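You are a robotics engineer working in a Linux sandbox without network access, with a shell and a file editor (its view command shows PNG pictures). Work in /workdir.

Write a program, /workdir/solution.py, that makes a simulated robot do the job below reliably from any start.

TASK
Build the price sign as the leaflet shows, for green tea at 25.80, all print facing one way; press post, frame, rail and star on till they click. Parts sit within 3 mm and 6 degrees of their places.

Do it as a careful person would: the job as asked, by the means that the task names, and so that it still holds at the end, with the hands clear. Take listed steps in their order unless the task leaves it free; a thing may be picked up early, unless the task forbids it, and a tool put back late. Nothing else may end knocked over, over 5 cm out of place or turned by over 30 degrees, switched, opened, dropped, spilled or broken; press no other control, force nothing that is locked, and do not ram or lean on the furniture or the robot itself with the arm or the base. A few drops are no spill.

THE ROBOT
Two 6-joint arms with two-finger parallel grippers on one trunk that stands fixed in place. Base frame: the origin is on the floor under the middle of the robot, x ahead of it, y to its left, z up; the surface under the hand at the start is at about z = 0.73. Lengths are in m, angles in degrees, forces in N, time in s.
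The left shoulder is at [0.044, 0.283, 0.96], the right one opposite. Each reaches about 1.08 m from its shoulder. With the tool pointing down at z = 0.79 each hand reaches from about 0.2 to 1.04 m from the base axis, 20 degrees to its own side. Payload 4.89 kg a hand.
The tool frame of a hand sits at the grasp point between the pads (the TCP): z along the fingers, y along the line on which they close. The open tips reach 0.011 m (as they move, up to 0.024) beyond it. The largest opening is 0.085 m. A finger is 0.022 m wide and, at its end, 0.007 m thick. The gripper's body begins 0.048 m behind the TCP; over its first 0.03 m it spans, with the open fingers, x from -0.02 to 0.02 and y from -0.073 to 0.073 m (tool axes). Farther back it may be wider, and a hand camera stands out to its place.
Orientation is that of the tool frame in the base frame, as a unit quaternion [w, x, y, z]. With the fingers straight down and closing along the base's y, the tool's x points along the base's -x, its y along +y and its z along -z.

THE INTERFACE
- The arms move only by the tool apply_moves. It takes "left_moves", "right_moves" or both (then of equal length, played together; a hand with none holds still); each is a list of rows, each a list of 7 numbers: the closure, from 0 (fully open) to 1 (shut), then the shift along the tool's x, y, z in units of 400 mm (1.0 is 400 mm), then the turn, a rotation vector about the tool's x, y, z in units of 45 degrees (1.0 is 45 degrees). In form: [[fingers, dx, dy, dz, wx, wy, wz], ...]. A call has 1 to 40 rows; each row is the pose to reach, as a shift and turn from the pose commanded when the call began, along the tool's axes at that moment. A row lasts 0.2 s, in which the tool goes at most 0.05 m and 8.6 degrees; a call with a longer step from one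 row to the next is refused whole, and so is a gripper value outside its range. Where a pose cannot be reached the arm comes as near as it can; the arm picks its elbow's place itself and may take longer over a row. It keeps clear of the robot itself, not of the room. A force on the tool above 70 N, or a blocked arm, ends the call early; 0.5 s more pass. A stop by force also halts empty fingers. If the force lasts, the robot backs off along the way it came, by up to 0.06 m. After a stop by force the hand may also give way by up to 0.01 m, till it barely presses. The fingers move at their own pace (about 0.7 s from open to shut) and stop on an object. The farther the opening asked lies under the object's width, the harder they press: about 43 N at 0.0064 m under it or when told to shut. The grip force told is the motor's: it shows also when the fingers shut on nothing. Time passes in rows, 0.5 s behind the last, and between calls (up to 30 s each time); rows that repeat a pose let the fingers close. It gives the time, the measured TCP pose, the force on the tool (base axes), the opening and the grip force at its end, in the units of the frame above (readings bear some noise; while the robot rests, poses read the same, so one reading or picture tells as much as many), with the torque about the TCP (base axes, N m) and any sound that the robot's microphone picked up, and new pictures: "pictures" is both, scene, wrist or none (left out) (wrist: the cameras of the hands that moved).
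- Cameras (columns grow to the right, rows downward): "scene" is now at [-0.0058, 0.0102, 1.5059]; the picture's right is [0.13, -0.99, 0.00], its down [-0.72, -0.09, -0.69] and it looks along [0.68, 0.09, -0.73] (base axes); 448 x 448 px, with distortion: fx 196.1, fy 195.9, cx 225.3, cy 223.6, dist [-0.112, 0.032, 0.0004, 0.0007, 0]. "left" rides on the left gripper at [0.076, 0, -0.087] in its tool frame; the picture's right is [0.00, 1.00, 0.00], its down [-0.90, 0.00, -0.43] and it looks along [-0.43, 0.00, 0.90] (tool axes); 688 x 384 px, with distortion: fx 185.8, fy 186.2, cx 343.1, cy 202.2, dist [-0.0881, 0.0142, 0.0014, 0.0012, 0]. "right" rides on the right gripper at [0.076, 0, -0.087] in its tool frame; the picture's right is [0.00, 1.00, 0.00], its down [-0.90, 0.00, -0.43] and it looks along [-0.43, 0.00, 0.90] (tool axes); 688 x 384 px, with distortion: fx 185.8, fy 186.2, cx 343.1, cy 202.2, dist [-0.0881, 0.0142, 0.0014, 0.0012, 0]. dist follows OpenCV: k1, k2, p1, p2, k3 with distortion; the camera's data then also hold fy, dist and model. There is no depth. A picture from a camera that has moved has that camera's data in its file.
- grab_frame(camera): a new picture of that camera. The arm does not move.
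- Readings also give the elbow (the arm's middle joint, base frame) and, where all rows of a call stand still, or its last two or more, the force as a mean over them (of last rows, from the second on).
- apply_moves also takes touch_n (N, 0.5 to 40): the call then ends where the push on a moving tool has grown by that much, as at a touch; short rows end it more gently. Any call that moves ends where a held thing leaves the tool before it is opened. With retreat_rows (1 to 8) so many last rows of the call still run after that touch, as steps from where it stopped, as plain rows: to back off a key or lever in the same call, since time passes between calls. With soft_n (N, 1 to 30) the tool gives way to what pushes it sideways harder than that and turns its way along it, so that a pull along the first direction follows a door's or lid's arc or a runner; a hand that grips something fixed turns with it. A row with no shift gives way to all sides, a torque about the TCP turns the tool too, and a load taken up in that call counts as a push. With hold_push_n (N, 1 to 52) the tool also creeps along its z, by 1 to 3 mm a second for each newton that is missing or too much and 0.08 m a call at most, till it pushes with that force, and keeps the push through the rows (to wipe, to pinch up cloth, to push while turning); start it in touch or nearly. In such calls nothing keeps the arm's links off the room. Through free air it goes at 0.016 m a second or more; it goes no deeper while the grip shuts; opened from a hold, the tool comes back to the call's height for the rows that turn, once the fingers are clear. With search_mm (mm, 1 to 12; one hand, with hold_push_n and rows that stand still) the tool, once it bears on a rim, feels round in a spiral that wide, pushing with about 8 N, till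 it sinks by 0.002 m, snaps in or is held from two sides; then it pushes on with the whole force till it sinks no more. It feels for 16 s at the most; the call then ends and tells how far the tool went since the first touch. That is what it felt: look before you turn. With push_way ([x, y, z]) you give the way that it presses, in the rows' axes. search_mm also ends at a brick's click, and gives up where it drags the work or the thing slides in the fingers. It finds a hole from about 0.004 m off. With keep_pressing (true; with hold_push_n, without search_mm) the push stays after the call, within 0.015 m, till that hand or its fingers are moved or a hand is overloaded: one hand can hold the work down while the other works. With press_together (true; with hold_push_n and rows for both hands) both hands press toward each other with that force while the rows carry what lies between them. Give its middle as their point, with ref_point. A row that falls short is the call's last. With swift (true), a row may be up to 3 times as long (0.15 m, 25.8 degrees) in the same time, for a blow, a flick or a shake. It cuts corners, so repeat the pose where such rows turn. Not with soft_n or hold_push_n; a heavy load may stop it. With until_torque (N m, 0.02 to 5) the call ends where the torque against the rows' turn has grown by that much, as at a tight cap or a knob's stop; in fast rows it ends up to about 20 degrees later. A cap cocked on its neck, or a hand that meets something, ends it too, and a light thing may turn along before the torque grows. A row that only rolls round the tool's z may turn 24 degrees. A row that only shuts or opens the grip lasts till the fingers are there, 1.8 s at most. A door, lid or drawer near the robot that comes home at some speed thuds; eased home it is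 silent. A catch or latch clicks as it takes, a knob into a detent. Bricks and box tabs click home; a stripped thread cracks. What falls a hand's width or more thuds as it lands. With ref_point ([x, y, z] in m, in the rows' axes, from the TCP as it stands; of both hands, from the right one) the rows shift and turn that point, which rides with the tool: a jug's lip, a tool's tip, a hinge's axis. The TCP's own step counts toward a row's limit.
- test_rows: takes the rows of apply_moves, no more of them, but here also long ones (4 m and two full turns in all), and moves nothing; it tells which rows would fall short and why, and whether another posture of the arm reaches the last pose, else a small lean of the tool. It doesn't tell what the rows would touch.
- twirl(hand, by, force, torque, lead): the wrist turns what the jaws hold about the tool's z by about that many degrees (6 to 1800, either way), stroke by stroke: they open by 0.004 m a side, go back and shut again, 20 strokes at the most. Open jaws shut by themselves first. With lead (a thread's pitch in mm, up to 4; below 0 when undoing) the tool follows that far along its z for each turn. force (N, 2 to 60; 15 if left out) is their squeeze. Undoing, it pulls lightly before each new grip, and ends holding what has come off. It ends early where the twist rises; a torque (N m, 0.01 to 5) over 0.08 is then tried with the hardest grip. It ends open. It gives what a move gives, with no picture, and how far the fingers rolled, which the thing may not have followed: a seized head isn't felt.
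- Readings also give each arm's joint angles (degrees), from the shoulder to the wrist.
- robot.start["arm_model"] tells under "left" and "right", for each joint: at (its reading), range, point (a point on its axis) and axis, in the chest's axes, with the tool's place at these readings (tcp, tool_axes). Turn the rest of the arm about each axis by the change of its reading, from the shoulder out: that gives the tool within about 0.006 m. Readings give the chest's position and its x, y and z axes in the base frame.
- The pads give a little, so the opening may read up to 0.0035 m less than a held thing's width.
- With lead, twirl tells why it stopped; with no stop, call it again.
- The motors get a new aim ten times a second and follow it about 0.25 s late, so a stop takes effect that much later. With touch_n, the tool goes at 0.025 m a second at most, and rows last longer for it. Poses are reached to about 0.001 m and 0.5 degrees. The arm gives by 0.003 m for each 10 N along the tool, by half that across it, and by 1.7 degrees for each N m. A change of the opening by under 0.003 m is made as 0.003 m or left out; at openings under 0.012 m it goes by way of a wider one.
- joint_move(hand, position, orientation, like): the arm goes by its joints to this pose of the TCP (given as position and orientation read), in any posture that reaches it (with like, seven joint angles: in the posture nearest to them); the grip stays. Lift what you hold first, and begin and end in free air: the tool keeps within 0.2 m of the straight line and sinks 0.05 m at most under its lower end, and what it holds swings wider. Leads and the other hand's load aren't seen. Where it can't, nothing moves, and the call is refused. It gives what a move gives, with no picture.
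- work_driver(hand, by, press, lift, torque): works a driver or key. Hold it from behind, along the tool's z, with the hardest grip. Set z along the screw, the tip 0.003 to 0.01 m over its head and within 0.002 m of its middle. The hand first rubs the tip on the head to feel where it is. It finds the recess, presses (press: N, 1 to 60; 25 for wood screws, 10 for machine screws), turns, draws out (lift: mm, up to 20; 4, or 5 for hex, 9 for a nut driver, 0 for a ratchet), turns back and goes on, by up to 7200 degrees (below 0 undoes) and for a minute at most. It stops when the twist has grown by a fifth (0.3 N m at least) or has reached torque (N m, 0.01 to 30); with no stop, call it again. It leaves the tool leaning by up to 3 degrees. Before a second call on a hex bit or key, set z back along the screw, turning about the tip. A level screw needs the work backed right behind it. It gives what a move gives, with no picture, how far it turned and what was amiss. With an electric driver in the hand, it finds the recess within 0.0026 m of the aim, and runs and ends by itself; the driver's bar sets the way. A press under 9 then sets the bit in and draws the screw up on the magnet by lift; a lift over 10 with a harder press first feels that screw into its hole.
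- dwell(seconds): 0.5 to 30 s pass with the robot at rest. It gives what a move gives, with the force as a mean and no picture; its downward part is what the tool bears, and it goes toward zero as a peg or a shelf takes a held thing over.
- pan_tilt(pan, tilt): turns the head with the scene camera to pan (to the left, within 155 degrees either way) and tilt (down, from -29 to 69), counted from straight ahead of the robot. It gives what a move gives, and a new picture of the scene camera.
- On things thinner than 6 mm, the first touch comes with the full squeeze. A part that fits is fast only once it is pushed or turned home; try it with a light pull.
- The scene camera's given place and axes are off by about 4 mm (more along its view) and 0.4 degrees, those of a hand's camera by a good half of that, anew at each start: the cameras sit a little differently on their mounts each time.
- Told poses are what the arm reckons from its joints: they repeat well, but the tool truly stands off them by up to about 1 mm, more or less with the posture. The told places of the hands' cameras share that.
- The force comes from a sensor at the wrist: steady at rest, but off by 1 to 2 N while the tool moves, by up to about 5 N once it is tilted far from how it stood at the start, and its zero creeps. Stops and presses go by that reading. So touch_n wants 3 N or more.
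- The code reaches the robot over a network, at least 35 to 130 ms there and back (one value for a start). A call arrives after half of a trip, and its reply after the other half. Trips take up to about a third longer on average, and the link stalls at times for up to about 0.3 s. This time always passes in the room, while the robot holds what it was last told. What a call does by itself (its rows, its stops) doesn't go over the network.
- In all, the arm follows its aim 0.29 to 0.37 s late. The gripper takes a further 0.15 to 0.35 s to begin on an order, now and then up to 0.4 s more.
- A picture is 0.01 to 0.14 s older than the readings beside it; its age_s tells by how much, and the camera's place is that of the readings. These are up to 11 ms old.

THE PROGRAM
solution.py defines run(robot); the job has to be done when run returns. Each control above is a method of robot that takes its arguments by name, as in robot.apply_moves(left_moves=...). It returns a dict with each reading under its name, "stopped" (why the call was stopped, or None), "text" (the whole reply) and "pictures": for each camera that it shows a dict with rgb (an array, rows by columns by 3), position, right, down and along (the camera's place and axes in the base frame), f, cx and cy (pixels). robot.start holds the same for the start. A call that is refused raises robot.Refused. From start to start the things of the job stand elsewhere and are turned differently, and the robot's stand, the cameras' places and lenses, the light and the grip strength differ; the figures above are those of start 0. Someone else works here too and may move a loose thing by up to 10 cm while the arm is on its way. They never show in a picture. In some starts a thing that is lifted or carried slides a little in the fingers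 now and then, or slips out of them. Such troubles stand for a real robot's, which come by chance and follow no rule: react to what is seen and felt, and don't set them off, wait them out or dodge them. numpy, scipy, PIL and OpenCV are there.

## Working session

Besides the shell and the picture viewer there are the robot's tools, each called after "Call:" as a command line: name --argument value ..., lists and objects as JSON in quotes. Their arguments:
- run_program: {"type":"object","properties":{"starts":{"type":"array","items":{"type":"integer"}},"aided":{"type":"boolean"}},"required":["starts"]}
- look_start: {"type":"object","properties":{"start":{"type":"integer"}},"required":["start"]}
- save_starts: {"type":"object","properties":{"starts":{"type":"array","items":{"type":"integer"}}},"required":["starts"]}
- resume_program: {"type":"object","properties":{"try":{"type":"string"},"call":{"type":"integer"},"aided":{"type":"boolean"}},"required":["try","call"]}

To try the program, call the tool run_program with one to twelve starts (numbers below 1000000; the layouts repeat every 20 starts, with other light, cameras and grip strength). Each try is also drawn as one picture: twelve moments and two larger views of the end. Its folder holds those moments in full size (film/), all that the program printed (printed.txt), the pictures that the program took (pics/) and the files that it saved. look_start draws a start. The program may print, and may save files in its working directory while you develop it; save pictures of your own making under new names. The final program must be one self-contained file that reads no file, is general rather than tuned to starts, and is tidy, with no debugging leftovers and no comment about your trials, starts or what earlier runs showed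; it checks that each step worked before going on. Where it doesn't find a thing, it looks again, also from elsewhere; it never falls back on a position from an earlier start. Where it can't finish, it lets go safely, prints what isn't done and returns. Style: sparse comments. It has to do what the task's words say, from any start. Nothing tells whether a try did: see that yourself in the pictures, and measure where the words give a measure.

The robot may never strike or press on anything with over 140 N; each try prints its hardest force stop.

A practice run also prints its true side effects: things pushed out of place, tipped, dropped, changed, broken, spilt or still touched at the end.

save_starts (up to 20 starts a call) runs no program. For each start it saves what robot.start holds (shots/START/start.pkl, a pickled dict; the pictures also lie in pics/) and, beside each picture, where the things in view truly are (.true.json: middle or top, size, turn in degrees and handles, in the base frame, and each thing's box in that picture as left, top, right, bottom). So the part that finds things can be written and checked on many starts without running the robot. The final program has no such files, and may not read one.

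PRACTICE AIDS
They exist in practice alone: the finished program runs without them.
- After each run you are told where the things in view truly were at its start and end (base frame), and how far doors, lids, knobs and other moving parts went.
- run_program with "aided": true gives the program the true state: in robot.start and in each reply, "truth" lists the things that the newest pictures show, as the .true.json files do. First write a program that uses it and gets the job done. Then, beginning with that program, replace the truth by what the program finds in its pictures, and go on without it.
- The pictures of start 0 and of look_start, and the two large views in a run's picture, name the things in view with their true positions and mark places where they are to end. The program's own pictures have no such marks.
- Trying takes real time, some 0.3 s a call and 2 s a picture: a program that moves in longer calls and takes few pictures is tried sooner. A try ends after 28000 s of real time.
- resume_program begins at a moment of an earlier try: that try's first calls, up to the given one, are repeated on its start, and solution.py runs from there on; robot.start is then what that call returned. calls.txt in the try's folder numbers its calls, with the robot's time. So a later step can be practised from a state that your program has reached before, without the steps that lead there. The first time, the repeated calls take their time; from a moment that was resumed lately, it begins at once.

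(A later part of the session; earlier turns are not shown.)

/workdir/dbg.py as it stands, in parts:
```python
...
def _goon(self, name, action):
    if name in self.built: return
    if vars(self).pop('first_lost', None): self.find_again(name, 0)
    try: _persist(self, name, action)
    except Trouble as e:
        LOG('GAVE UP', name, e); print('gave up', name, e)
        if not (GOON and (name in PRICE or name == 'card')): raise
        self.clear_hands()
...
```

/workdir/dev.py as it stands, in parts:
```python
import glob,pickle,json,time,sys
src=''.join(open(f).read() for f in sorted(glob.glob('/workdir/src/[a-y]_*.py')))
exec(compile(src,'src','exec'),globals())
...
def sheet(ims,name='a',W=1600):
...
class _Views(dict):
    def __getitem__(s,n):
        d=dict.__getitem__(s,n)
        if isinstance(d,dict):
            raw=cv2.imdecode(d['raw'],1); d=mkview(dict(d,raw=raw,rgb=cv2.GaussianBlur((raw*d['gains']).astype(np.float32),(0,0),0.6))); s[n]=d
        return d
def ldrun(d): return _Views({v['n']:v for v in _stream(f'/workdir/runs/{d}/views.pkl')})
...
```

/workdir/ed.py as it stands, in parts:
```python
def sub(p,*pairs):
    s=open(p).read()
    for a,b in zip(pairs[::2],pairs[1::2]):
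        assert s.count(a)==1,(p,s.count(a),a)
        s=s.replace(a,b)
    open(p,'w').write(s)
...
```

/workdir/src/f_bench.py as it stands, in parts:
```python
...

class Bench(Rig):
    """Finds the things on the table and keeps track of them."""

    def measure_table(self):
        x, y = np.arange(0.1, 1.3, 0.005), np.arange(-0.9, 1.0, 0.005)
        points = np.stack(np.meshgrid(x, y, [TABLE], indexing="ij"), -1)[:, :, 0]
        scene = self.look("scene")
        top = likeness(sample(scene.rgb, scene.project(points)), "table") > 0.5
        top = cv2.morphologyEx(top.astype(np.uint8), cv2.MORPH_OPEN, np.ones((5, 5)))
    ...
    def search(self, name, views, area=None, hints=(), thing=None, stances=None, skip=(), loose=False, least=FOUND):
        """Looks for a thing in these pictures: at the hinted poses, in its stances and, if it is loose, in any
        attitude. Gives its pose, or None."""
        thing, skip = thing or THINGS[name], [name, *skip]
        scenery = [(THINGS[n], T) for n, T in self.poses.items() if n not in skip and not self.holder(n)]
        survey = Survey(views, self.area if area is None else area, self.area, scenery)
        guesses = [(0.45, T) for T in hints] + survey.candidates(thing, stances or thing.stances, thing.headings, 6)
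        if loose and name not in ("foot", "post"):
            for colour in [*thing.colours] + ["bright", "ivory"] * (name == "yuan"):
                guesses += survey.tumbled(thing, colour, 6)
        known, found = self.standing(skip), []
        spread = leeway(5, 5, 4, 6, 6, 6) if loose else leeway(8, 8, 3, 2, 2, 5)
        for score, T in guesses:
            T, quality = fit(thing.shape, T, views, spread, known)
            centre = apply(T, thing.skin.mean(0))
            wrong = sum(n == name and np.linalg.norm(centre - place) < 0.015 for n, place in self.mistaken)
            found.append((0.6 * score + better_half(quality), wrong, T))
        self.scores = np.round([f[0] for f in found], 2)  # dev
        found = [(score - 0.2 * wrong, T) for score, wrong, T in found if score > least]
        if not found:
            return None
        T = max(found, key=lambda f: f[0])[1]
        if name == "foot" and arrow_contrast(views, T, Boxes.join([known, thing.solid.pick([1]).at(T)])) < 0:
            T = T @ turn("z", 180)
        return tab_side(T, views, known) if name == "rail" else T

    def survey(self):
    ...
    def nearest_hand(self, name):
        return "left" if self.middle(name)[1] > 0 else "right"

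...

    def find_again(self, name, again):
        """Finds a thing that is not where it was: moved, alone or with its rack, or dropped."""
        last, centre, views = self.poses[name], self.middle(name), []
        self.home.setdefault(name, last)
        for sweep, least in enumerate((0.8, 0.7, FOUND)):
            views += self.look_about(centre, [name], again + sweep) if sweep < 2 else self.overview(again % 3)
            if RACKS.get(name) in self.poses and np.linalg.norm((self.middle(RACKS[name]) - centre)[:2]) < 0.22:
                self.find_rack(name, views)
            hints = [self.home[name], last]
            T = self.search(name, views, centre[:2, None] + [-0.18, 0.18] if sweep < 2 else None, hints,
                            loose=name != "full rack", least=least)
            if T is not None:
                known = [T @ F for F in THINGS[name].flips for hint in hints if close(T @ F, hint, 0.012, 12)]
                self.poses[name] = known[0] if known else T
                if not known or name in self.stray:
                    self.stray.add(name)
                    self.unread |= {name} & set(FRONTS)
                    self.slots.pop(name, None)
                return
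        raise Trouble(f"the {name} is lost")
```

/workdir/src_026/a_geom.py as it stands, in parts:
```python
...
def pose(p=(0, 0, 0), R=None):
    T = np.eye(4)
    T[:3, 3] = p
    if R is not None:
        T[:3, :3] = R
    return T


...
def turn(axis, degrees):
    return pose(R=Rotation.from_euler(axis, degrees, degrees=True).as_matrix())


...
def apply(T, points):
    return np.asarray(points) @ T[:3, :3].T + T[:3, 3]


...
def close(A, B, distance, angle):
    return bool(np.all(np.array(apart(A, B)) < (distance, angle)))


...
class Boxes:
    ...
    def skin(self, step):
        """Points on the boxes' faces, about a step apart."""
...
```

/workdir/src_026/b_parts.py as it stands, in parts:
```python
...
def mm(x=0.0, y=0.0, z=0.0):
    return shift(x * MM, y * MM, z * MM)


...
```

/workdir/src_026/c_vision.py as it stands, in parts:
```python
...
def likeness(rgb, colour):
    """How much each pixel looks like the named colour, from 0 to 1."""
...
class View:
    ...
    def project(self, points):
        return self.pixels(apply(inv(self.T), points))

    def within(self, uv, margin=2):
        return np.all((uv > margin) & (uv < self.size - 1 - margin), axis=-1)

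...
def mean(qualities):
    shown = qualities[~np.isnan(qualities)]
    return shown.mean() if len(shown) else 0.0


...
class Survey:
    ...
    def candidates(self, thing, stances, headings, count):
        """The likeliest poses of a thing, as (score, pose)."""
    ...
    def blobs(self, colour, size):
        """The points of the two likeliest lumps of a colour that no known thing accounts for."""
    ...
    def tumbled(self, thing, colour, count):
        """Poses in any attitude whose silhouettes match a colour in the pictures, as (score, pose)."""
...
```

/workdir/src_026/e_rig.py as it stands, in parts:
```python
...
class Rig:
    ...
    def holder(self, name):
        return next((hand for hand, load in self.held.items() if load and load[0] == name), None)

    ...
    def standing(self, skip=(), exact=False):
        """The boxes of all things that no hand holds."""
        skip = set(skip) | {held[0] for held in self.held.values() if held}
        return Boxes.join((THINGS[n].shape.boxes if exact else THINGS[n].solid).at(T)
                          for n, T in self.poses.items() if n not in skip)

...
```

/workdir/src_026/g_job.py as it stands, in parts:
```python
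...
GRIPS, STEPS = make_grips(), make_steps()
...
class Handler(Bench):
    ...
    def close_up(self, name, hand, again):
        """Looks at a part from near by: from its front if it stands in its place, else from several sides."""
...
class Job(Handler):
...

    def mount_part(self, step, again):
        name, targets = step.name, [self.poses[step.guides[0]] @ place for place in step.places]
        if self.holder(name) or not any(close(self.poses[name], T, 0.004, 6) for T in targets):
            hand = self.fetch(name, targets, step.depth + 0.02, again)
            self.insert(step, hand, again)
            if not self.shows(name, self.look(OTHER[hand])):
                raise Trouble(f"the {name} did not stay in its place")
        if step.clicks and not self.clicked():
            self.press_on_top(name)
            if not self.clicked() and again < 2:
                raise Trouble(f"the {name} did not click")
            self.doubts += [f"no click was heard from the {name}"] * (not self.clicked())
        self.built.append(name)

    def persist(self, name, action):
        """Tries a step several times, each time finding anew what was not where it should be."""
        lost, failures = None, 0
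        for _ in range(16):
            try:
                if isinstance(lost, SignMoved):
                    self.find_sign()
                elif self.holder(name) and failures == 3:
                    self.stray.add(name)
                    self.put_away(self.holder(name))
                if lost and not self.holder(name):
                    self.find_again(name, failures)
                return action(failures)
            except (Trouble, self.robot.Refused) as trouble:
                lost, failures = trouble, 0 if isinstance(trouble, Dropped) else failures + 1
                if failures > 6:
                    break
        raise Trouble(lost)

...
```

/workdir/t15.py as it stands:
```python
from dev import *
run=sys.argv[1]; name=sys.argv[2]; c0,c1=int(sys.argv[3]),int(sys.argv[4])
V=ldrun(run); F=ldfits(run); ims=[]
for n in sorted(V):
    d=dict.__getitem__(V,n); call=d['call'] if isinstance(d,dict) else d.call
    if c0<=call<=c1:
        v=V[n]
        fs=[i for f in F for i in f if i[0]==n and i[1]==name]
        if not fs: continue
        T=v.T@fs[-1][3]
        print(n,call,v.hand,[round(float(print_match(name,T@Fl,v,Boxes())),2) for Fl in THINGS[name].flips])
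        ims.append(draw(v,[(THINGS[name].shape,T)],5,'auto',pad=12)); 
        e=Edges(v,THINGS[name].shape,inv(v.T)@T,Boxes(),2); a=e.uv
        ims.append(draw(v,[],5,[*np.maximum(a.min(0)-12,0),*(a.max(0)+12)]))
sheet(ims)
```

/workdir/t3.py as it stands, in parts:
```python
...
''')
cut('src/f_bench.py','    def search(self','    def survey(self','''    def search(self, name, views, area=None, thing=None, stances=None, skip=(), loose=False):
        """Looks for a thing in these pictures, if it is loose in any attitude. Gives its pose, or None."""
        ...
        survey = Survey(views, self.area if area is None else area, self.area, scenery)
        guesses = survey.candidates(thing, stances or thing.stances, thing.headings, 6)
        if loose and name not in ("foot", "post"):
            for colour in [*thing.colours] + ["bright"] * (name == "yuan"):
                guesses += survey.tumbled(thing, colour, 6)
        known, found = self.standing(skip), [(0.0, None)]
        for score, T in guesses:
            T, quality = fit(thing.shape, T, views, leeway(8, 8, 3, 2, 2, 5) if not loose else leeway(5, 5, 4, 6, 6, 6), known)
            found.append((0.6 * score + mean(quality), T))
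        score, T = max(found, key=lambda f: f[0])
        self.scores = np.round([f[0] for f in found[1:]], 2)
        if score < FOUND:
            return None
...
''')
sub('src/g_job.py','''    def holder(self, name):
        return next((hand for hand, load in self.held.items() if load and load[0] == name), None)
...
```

```bash
cd /workdir && cat t11.py r7.sh t7.py; cat > t24.py <<'E'
from dev import *
ims=[]
for a in sys.argv[1:]:
    run,c0,c1,x,y,z=a.split(':'); V=ldrun(run); p=np.array([float(x),float(y),float(z)])
    for n in sorted(V):
        d=dict.__getitem__(V,n); call=d['call'] if isinstance(d,dict) else d.call
        if int(c0)<=call<=int(c1):
            v=V[n]; uv=v.project(p[None])[0]
            if not v.within(uv,40): continue
            u,w=uv.astype(int); crop=v.rgb[w-38:w+38,u-38:u+38]
            m=np.dstack([likeness(crop,c) for c in ('white','ivory','wood')])*255
            ims.append(cv2.resize(np.vstack([np.clip(255*(crop/255)**0.7,0,255),m]).astype(np.uint8),None,fx=2.5,fy=2.5,interpolation=cv2.INTER_CUBIC))
sheet(ims)
E
OMP_NUM_THREADS=1 python3 t24.py 026_start61:554:573:0.493:-0.121:0.768 026_start66:485:505:0.377:-0.014:0.771 026_start72:418:440:0.426:-0.072:0.844
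```

```text
# t11.py glob cases... : silhouettes (green = pixels used, blue = blind) round the true place
__name__='x'; exec(open('t7.py').read())
C=list(cases(sys.argv[1])); ims=[]
for i in map(int,sys.argv[2:]):
    j,name,views=load(C[i]); thing=THINGS[name]; c=j.middle(name); p=np.array(C[i][-1])
    S=Survey(views,c[:2,None]+[-0.18,0.18],j.area,[(THINGS[n],T) for n,T in j.poses.items() if n!=name]); colour=os.environ.get("COL") or list(thing.colours)[0]
    size=np.linalg.norm(thing.skin-thing.skin.mean(0),axis=1).max()
    blobs=list(S.blobs(colour,1.5*size)); print(i,name,p,[(b.mean(0).round(3),len(b)) for b in blobs])
    shots={id(s[0]):s for s in S.silhouettes(colour,blobs[0])} if blobs else {}
    for v,m in zip(views,S.masks(colour)):
        u=v.project(p[None])[0]; r=int(np.clip(1.6*size/np.linalg.norm(p-v.T[:3,3])*186+12,30,120)); u=np.clip(u,r,v.size-r).astype(int)
        im=(255*(v.raw/255.)**0.7).astype(np.uint8); mk=np.dstack([m[...,0]*255]*3).astype(np.uint8); mk[m[...,1]>=ENDLESS]=mk[m[...,1]>=ENDLESS]*[.5,.5,.5]+[0,0,120]; mk[(m[...,1]>0)&(m[...,1]<ENDLESS),0]|=70
        if id(v) in shots:
            for x,y in shots[id(v)][3]: mk[y,x]=(0,255,0)
        ims+= [cv2.resize(a[u[1]-r:u[1]+r,u[0]-r:u[0]+r],(190,190),interpolation=cv2.INTER_NEAREST) for a in (im,mk)]
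sheet(ims,W=1560)
(OMP_NUM_THREADS=1 python3 t7.py "$1" %0 > /tmp/a.txt 2>&1 &  OMP_NUM_THREADS=1 python3 t7.py "$1" %1 > /tmp/b.txt 2>&1; wait); sort -n /tmp/[ab].txt | awk '{printf "%s:%s %s/%s%s | ", $1,$3,$7,$9,($10=="BAD"?" BAD":"")}'
# t7.py [glob] [case numbers]: finder regression on the drops of earlier runs (first look_about after each trouble)
exec(open('dev.py').read())
import re,os
def calls(V,c0,c1): return [n for n in V if c0<=(lambda d:d['call'] if isinstance(d,dict) else d.call)(dict.__getitem__(V,n))<=c1]
def cases(pat):
    for f in sorted(glob.glob(f'runs/{pat}/log.txt')):
        run=f.split('/')[1]; truth={}; c0=None; seen={}
        for l in open(f):
            m=re.match(r'\[(\d+)\] (.*)',l)
            if not m: continue
            c,t=int(m[1]),m[2]
            k=re.match(r'TRUTH moved (.*?) \[.*-> (\[.*\])',t)
            if k: truth[k[1]]=eval(k[2])
            if t.startswith('====='): tag=t.split()[1]
            if t.startswith('TROUBLE in mount_part'): c0=c
            k=re.match(r'search (\S+) \[',t)
            if k and c0 and k[1] in [s.name for s in STEPS] and NAMES[k[1]] in truth:
                seen[k[1]]=seen.get(k[1],0)+1
                if seen[k[1]]<=3 and c-c0<14: yield run,tag,k[1],c0,c,truth[NAMES[k[1]]]
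                c0=c
def load(case):
    run,tag,name,c0,c,truth=case; V=ldrun(run); j=ldjob(run,tag); views=[V[n] for n in calls(V,c0+1,c)]
    j.poses=dict(views[0].poses); j.held={h:None for h in HANDS}; j.mistaken=[]; j.missed=[]
    return j,name,views
if __name__=='__main__':
    C=list(cases(sys.argv[1] if len(sys.argv)>1 else '01[5-9]*')); sel=sys.argv[2:]
    for i,case in enumerate(C):
        if sel and not (str(i) in sel or sel[0]=='%%%d'%(i%2)): continue
        j,name,views=load(case); c=j.middle(name); t=time.time()
        T=j.search(name,views,c[:2,None]+[-0.18,0.18],[],loose=True)
        e=np.nan if T is None else np.linalg.norm(centre(name,T)-case[-1])*1e3
        print(i,case[0],name,case[4],len(views),'best %.2f err %.1f'%(max(j.scores,default=0),e),'' if e<4 else 'BAD off %.0f %s'%(np.linalg.norm((c-case[-1])[:2])*1e3,case[-1]),'%.0fs'%(time.time()-t),flush=True)
```

View /workdir/v/a.png

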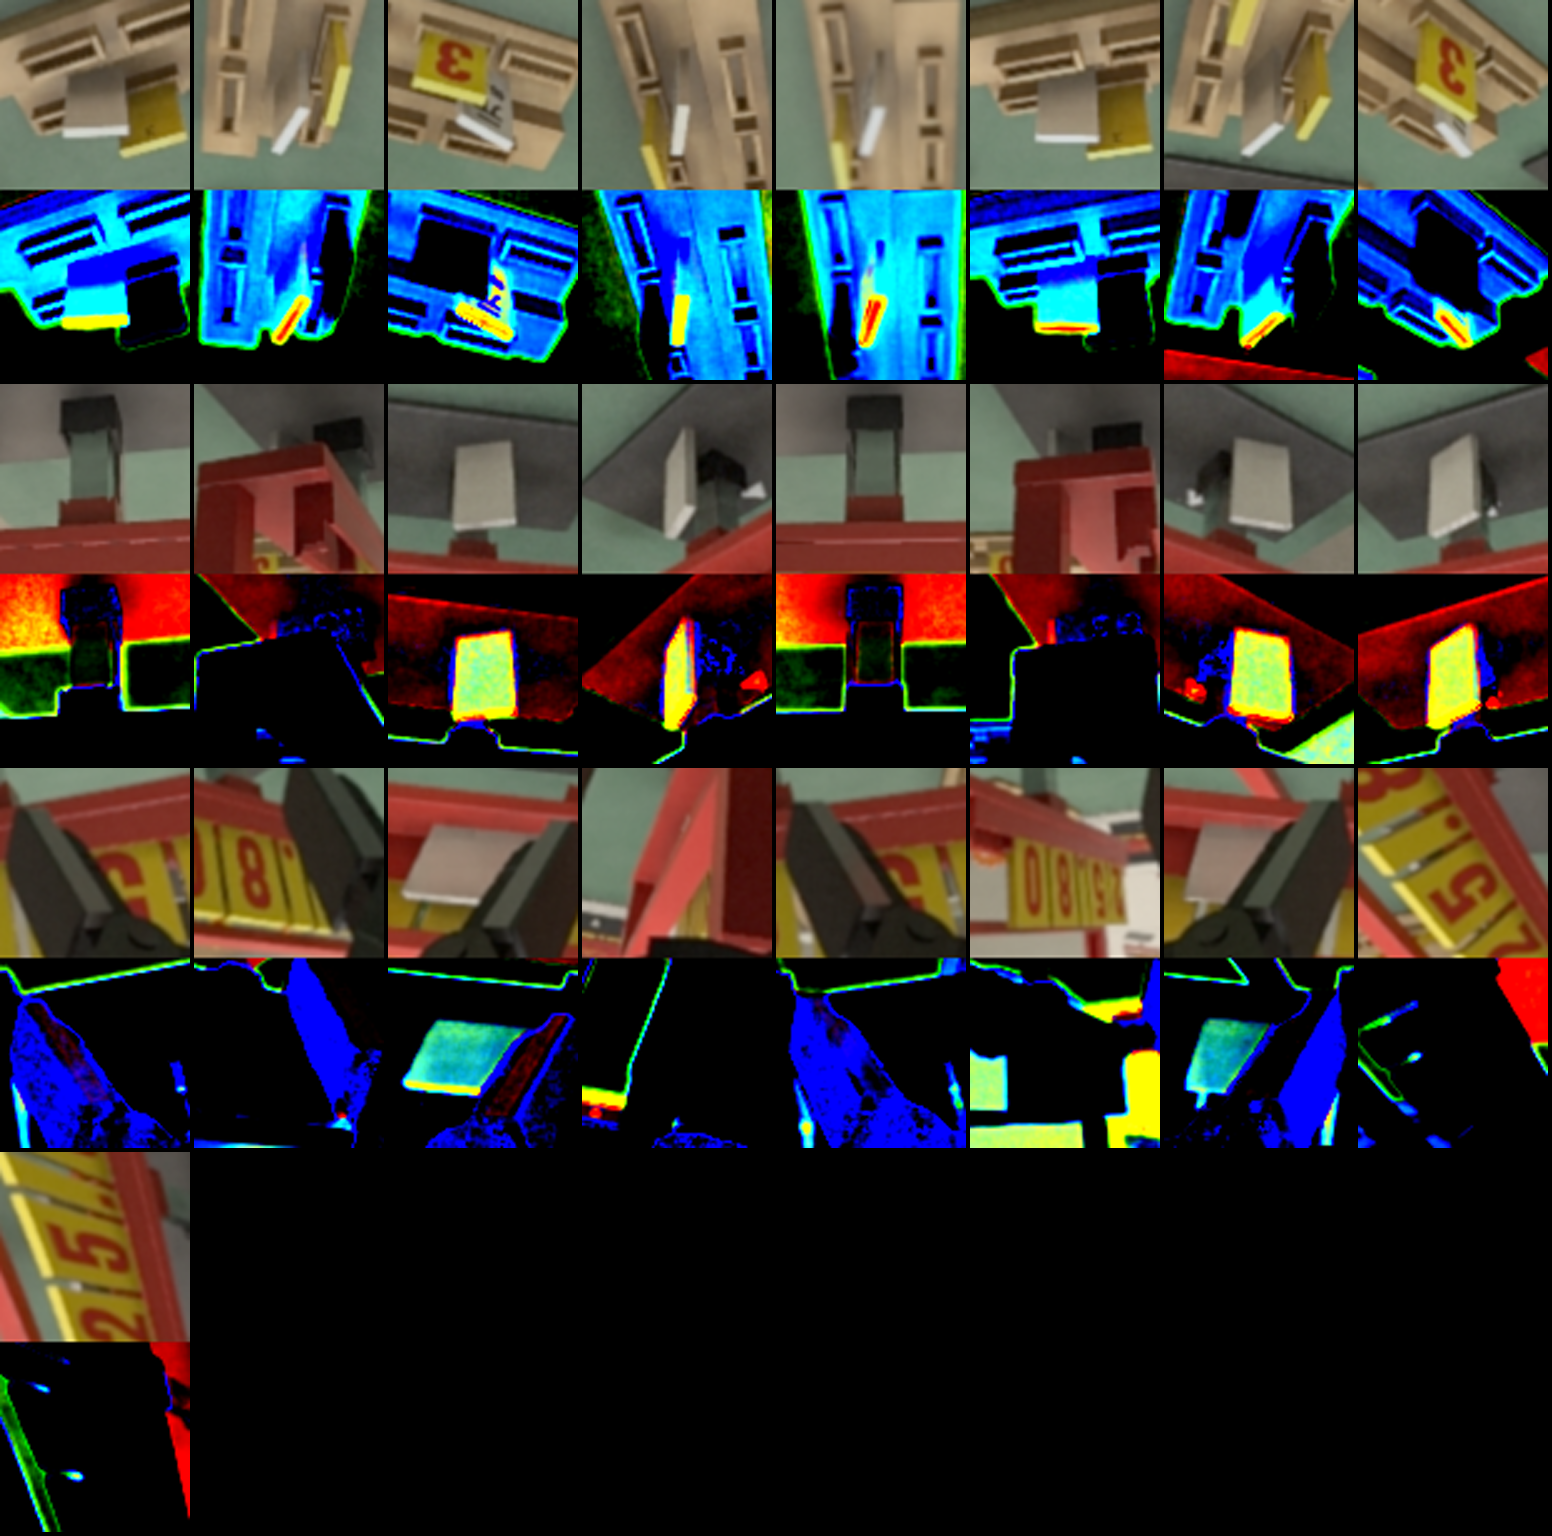

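```bash
cd /workdir && OMP_NUM_THREADS=1 python3 t15.py 026_start61 . 222 256 >/dev/null; python3 - <<'E'
import cv2
a=cv2.imread('/workdir/v/a.png'); print(a.shape); cv2.imwrite('/workdir/v/a.png',cv2.resize(a[:1400],None,fx=0.7,fy=0.7,interpolation=cv2.INTER_AREA))
E
```

```text
(1376, 1604, 3)
```

View /workdir/v/a.png

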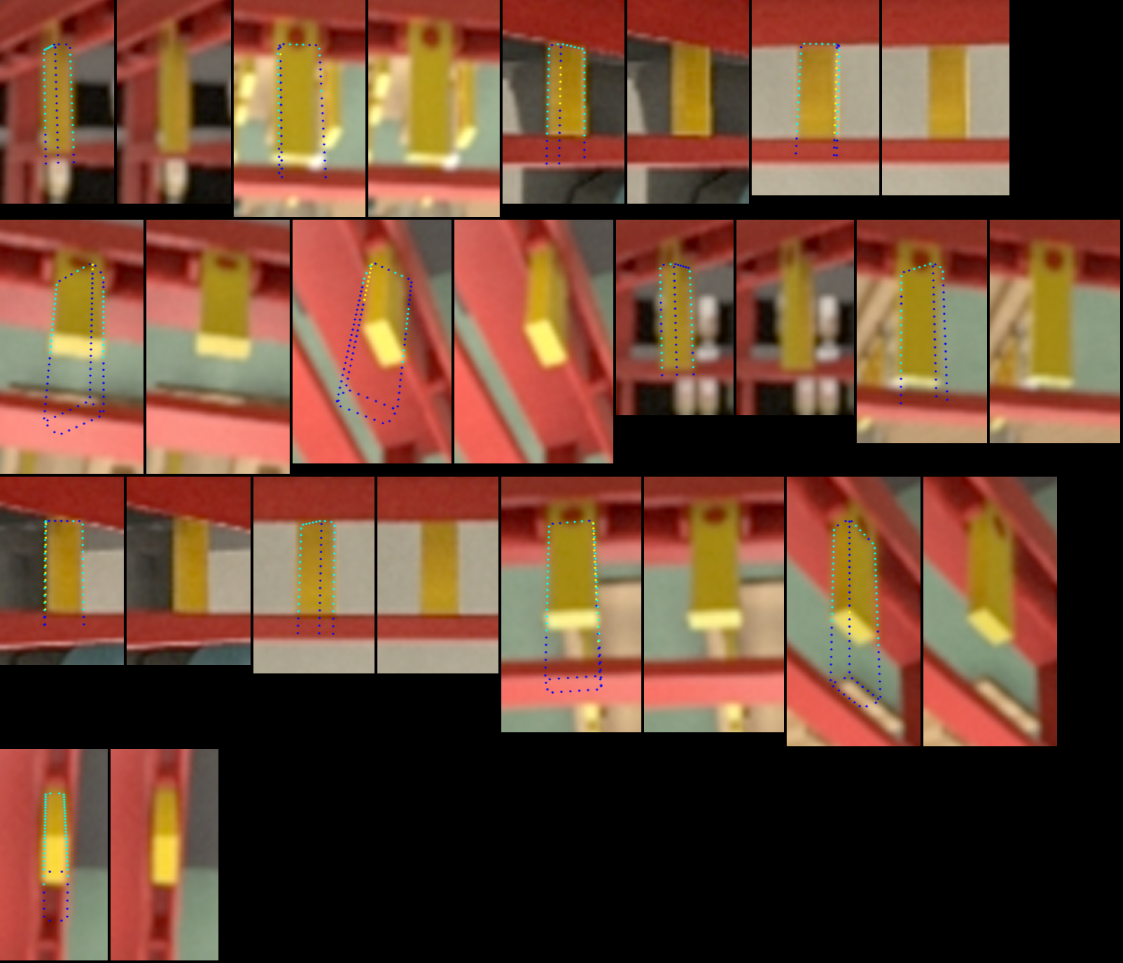

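```bash
cd /workdir && python3 - <<'E'
from ed import *
sub('src/f_bench.py',
'''        guesses = [(0.45, T) for T in hints] + survey.candidates(thing, stances or thing.stances, thing.headings, 6)
        if loose and name not in ("foot", "post"):
            for colour in [*thing.colours] + ["bright", "ivory"] * (name == "yuan"):
                guesses += survey.tumbled(thing, colour, 6)
        known, found = self.standing(skip), []
''','''        guesses = survey.candidates(thing, stances or thing.stances, thing.headings, 6)
        if loose and name not in ("foot", "post"):
            for colour in [*thing.colours] + ["bright", "ivory"] * (name == "yuan"):
                guesses += survey.tumbled(thing, colour, 6)
        if loose and name == "yuan":
            hints = [*hints, *(T for blob in survey.blobs("bright", 0.04) for T in under_edge(blob))]
        centre = lambda T: apply(T, thing.skin.mean(0))
        backing = lambda T: [score for score, G in guesses if np.linalg.norm(centre(G) - centre(T)) < 0.035]
        guesses = [(max(backing(T) + [0.45]), T) for T in hints] + guesses
        known, found = self.standing(skip), []
''',
'''            centre = apply(T, thing.skin.mean(0))
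            wrong = sum(n == name and np.linalg.norm(centre - place) < 0.015 for n, place in self.mistaken)
''','''            wrong = sum(n == name and np.linalg.norm(centre(T) - place) < 0.015 for n, place in self.mistaken)
''',
'''class Bench(Rig):''','''def under_edge(points):
    """The poses in which the white tile, standing on an end or a side, would have these points on its top."""
    x, y = np.linalg.eigh(np.cov(points[:, :2].T))[1][:, 1]
    top = pose(points.mean(0)) @ turn("z", np.degrees(np.arctan2(y, x)))
    return top @ mm(z=-60), top @ mm(30, 0, -17.5) @ turn("y", -90)


class Bench(Rig):''',
'''    def find_again(self, name, again):
        """Finds a thing that is not where it was: moved, alone or with its rack, or dropped."""''',
'''    def find_again(self, name, again, seats):
        """Finds a thing that is not where it was: moved, alone or with its rack, or dropped, perhaps into a seat."""''',
'hints = [self.home[name], last]','hints = [self.home[name], last, *seats]')
sub('src/g_job.py',
'''    def mount_part(self, step, again):
        name, targets = step.name, [self.poses[step.guides[0]] @ place for place in step.places]
        if self.holder(name) or not any(close(self.poses[name], T, 0.004, 6) for T in targets):
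''','''    def seats(self, name):
        return [self.poses[step.guides[0]] @ place for step in STEPS if step.name == name for place in step.places]

    def mount_part(self, step, again):
        name, targets = step.name, self.seats(step.name)
        seated = lambda: not self.holder(name) and any(close(self.poses[name], T, 0.004, 6) for T in targets)
        if seated():
            self.close_up(name, self.nearest_hand(name), again + 1)
        if not seated():
''',
'self.find_again(name, failures)','self.find_again(name, failures, self.seats(name))')
sub('dbg.py','self.find_again(name, 0)','self.find_again(name, 0, self.seats(name))')
sub('t7.py','+[-0.18,0.18],[],loose=True)','+[-0.18,0.18],j.seats(name) if hasattr(j,"seats") else [],loose=True)')
sub('dev.py',"glob.glob('/workdir/src/[a-y]_*.py')","glob.glob('/workdir/'+__import__('os').environ.get('SRC','src')+'/[a-y]_*.py')")
E
grep -n "yield points" src/c_vision.py; time bash r7.sh '026*'
```

```text
321:                yield points[near & (weight > 0.15 * weight.max())]
0:post 0.79/9.3 BAD | 1:post 0.89/1.0 | 2:. 1.30/1.5 | 3:. 1.44/1.6 | 4:. 1.28/1.3 | 5:0 1.37/1.1 | 6:yuan 1.00/0.9 | 7:yuan 0.99/0.9 | 8:card 0.99/1.4 | 9:rail 0.27/nan BAD | 10:rail 0.27/nan BAD | 11:star 0.27/nan BAD | 12:star 0.27/nan BAD | 13:post 0.97/0.7 | 14:frame 1.32/1.9 | 15:. 1.11/3.9 | 16:. 1.29/0.4 | 17:0 1.37/1.8 | 18:0 1.23/2.3 | 19:0 1.31/1.6 | 20:yuan 0.62/14.4 BAD | 21:yuan 1.23/1.4 | 22:card 1.15/0.5 | 23:card 0.81/293.2 BAD | 24:rail 1.49/0.5 | 25:. 1.42/66.7 BAD | 26:. 1.49/2.2 | 27:2 1.30/0.4 | 28:yuan 1.27/0.7 | 29:post 1.15/1.4 | 30:post 1.18/0.5 | 31:. 1.40/1.3 | 32:0 1.33/0.8 | 33:yuan 0.64/133.4 BAD | 34:yuan 0.43/nan BAD | 35:card 0.27/nan BAD | 36:card 0.76/24.8 BAD | 37:card 0.77/76.6 BAD | 38:rail 1.33/0.5 | 39:rail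 0.93/0.7 | 40:rail 0.72/18.7 BAD | 41:frame 1.26/2.4 | 42:. 1.38/2.4 | 43:. 1.04/1.3 | 44:. 1.36/1.5 | 45:yuan 1.03/1.5 | 46:yuan 1.02/1.2 | 47:post 1.10/1.3 | 48:post 1.21/308.8 BAD | 49:frame 1.36/1.3 | 50:. 1.43/3.4 | 51:. 1.43/0.7 | 52:8 1.51/1.9 | 53:0 1.44/1.2 | 54:card 0.94/1.0 | 55:post 1.16/1.5 | 56:. 1.48/0.7 | 57:8 1.46/2.2 | 58:yuan 0.39/nan BAD | 59:yuan 0.76/137.7 BAD | 60:rail 1.51/0.9 | 61:star 1.06/2.2 | 62:frame 0.68/139.7 BAD | 63:frame 1.34/2.1 | 64:. 1.46/1.0 | 65:2 1.38/1.0 | 66:5 1.44/1.5 | 67:yuan 1.35/0.3 | 68:yuan 1.28/0.2 | 69:yuan 1.23/0.3 | 70:card 1.16/1.1 | 71:star 0.27/nan BAD | 72:star 0.27/nan BAD | 73:star 0.49/380.7 BAD | 
real	1m35.806s
user	3m1.449s
sys	0m5.456s
```

```bash
cd /workdir && cat build.sh && wc -l src/*.py && diff -r src src_026 | head -200
```

```text
#!/bin/bash
# build.sh final | build.sh [state.pkl]
cd /workdir
cat src/[a-z]_*.py > solution.py
[ "$1" = final ] && sed -i '/# dev$/d' solution.py && exit
python3 - "$1" >> solution.py <<'P'
import sys,zlib,base64,pickle
f=sys.argv[1]
print('\nRESUME=%r'%(base64.b64encode(zlib.compress(open(f,'rb').read())).decode() if f else ''))
import os
print('FORCE=%r'%os.environ.get('FORCE','').split())
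print('DROPS=%r; SEED=%s; GOON=%r'%(os.environ.get('DROPS','').split(),os.environ.get('SEED',0),bool(os.environ.get('DROPS'))))
if f: print('call',pickle.load(open(f,'rb'))[0],file=sys.stderr)
P
cat dbg.py >> solution.py
   181 src/a_geom.py
   144 src/b_parts.py
   396 src/c_vision.py
   123 src/d_arm.py
   279 src/e_rig.py
   308 src/f_bench.py
   648 src/g_job.py
    12 src/z_main.py
  2091 total
diff -r src/f_bench.py src_026/f_bench.py
69,75d68
< def under_edge(points):
<     """The poses in which the white tile, standing on an end or a side, would have these points on its top."""
<     x, y = np.linalg.eigh(np.cov(points[:, :2].T))[1][:, 1]
<     top = pose(points.mean(0)) @ turn("z", np.degrees(np.arctan2(y, x)))
<     return top @ mm(z=-60), top @ mm(30, 0, -17.5) @ turn("y", -90)
< 
< 
129c122
<         guesses = survey.candidates(thing, stances or thing.stances, thing.headings, 6)
---
>         guesses = [(0.45, T) for T in hints] + survey.candidates(thing, stances or thing.stances, thing.headings, 6)
133,137d125
<         if loose and name == "yuan":
<             hints = [*hints, *(T for blob in survey.blobs("bright", 0.04) for T in under_edge(blob))]
<         centre = lambda T: apply(T, thing.skin.mean(0))
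<         backing = lambda T: [score for score, G in guesses if np.linalg.norm(centre(G) - centre(T)) < 0.035]
<         guesses = [(max(backing(T) + [0.45]), T) for T in hints] + guesses
142c130,131
<             wrong = sum(n == name and np.linalg.norm(centre(T) - place) < 0.015 for n, place in self.mistaken)
---
>             centre = apply(T, thing.skin.mean(0))
>             wrong = sum(n == name and np.linalg.norm(centre - place) < 0.015 for n, place in self.mistaken)
289,290c278,279
<     def find_again(self, name, again, seats):
<         """Finds a thing that is not where it was: moved, alone or with its rack, or dropped, perhaps into a seat."""
---
>     def find_again(self, name, again):
>         """Finds a thing that is not where it was: moved, alone or with its rack, or dropped."""
297c286
<             hints = [self.home[name], last, *seats]
---
>             hints = [self.home[name], last]
diff -r src/g_job.py src_026/g_job.py
565,567d564
<     def seats(self, name):
<         return [self.poses[step.guides[0]] @ place for step in STEPS if step.name == name for place in step.places]
< 
569,573c566,567
<         name, targets = step.name, self.seats(step.name)
<         seated = lambda: not self.holder(name) and any(close(self.poses[name], T, 0.004, 6) for T in targets)
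<         if seated():
<             self.close_up(name, self.nearest_hand(name), again + 1)
<         if not seated():
---
>         name, targets = step.name, [self.poses[step.guides[0]] @ place for place in step.places]
>         if self.holder(name) or not any(close(self.poses[name], T, 0.004, 6) for T in targets):
596c590
<                     self.find_again(name, failures, self.seats(name))
---
>                     self.find_again(name, failures)
```

```bash
cd /workdir; cat r7.sh; ls
```

```text
(OMP_NUM_THREADS=1 python3 t7.py "$1" %0 > /tmp/a.txt 2>&1 &  OMP_NUM_THREADS=1 python3 t7.py "$1" %1 > /tmp/b.txt 2>&1; wait); sort -n /tmp/[ab].txt | awk '{printf "%s:%s %s/%s%s | ", $1,$3,$7,$9,($10=="BAD"?" BAD":"")}'
__pycache__
build.sh
cl17.npy
dbg.py
dev.py
drops.pkl
drops.py
ed.py
fr.pkl
fronts.py
geo.py
lg.sh
lib0.py
lost.py
mkstate.py
mont.py
pics
posts.py
pv.py
r7.sh
runs
seg.sh
shots
showplan.py
sm.sh
solution.py
src
src_021
src_022
src_023
src_025
src_026
src_ctx5
src_ctx7
src_t
st.pkl
start0
t1.py
t10.py
t11.py
t12.py
t13.py
t14.py
t15.py
t16.py
t17.py
t18.py
t19.py
t2.py
t20.py
t21.py
t22.py
t23.py
t24.py
t3.py
t4.py
t5.py
t6.py
t7.py
t8.py
t9.py
tab.py
v
view.py
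```

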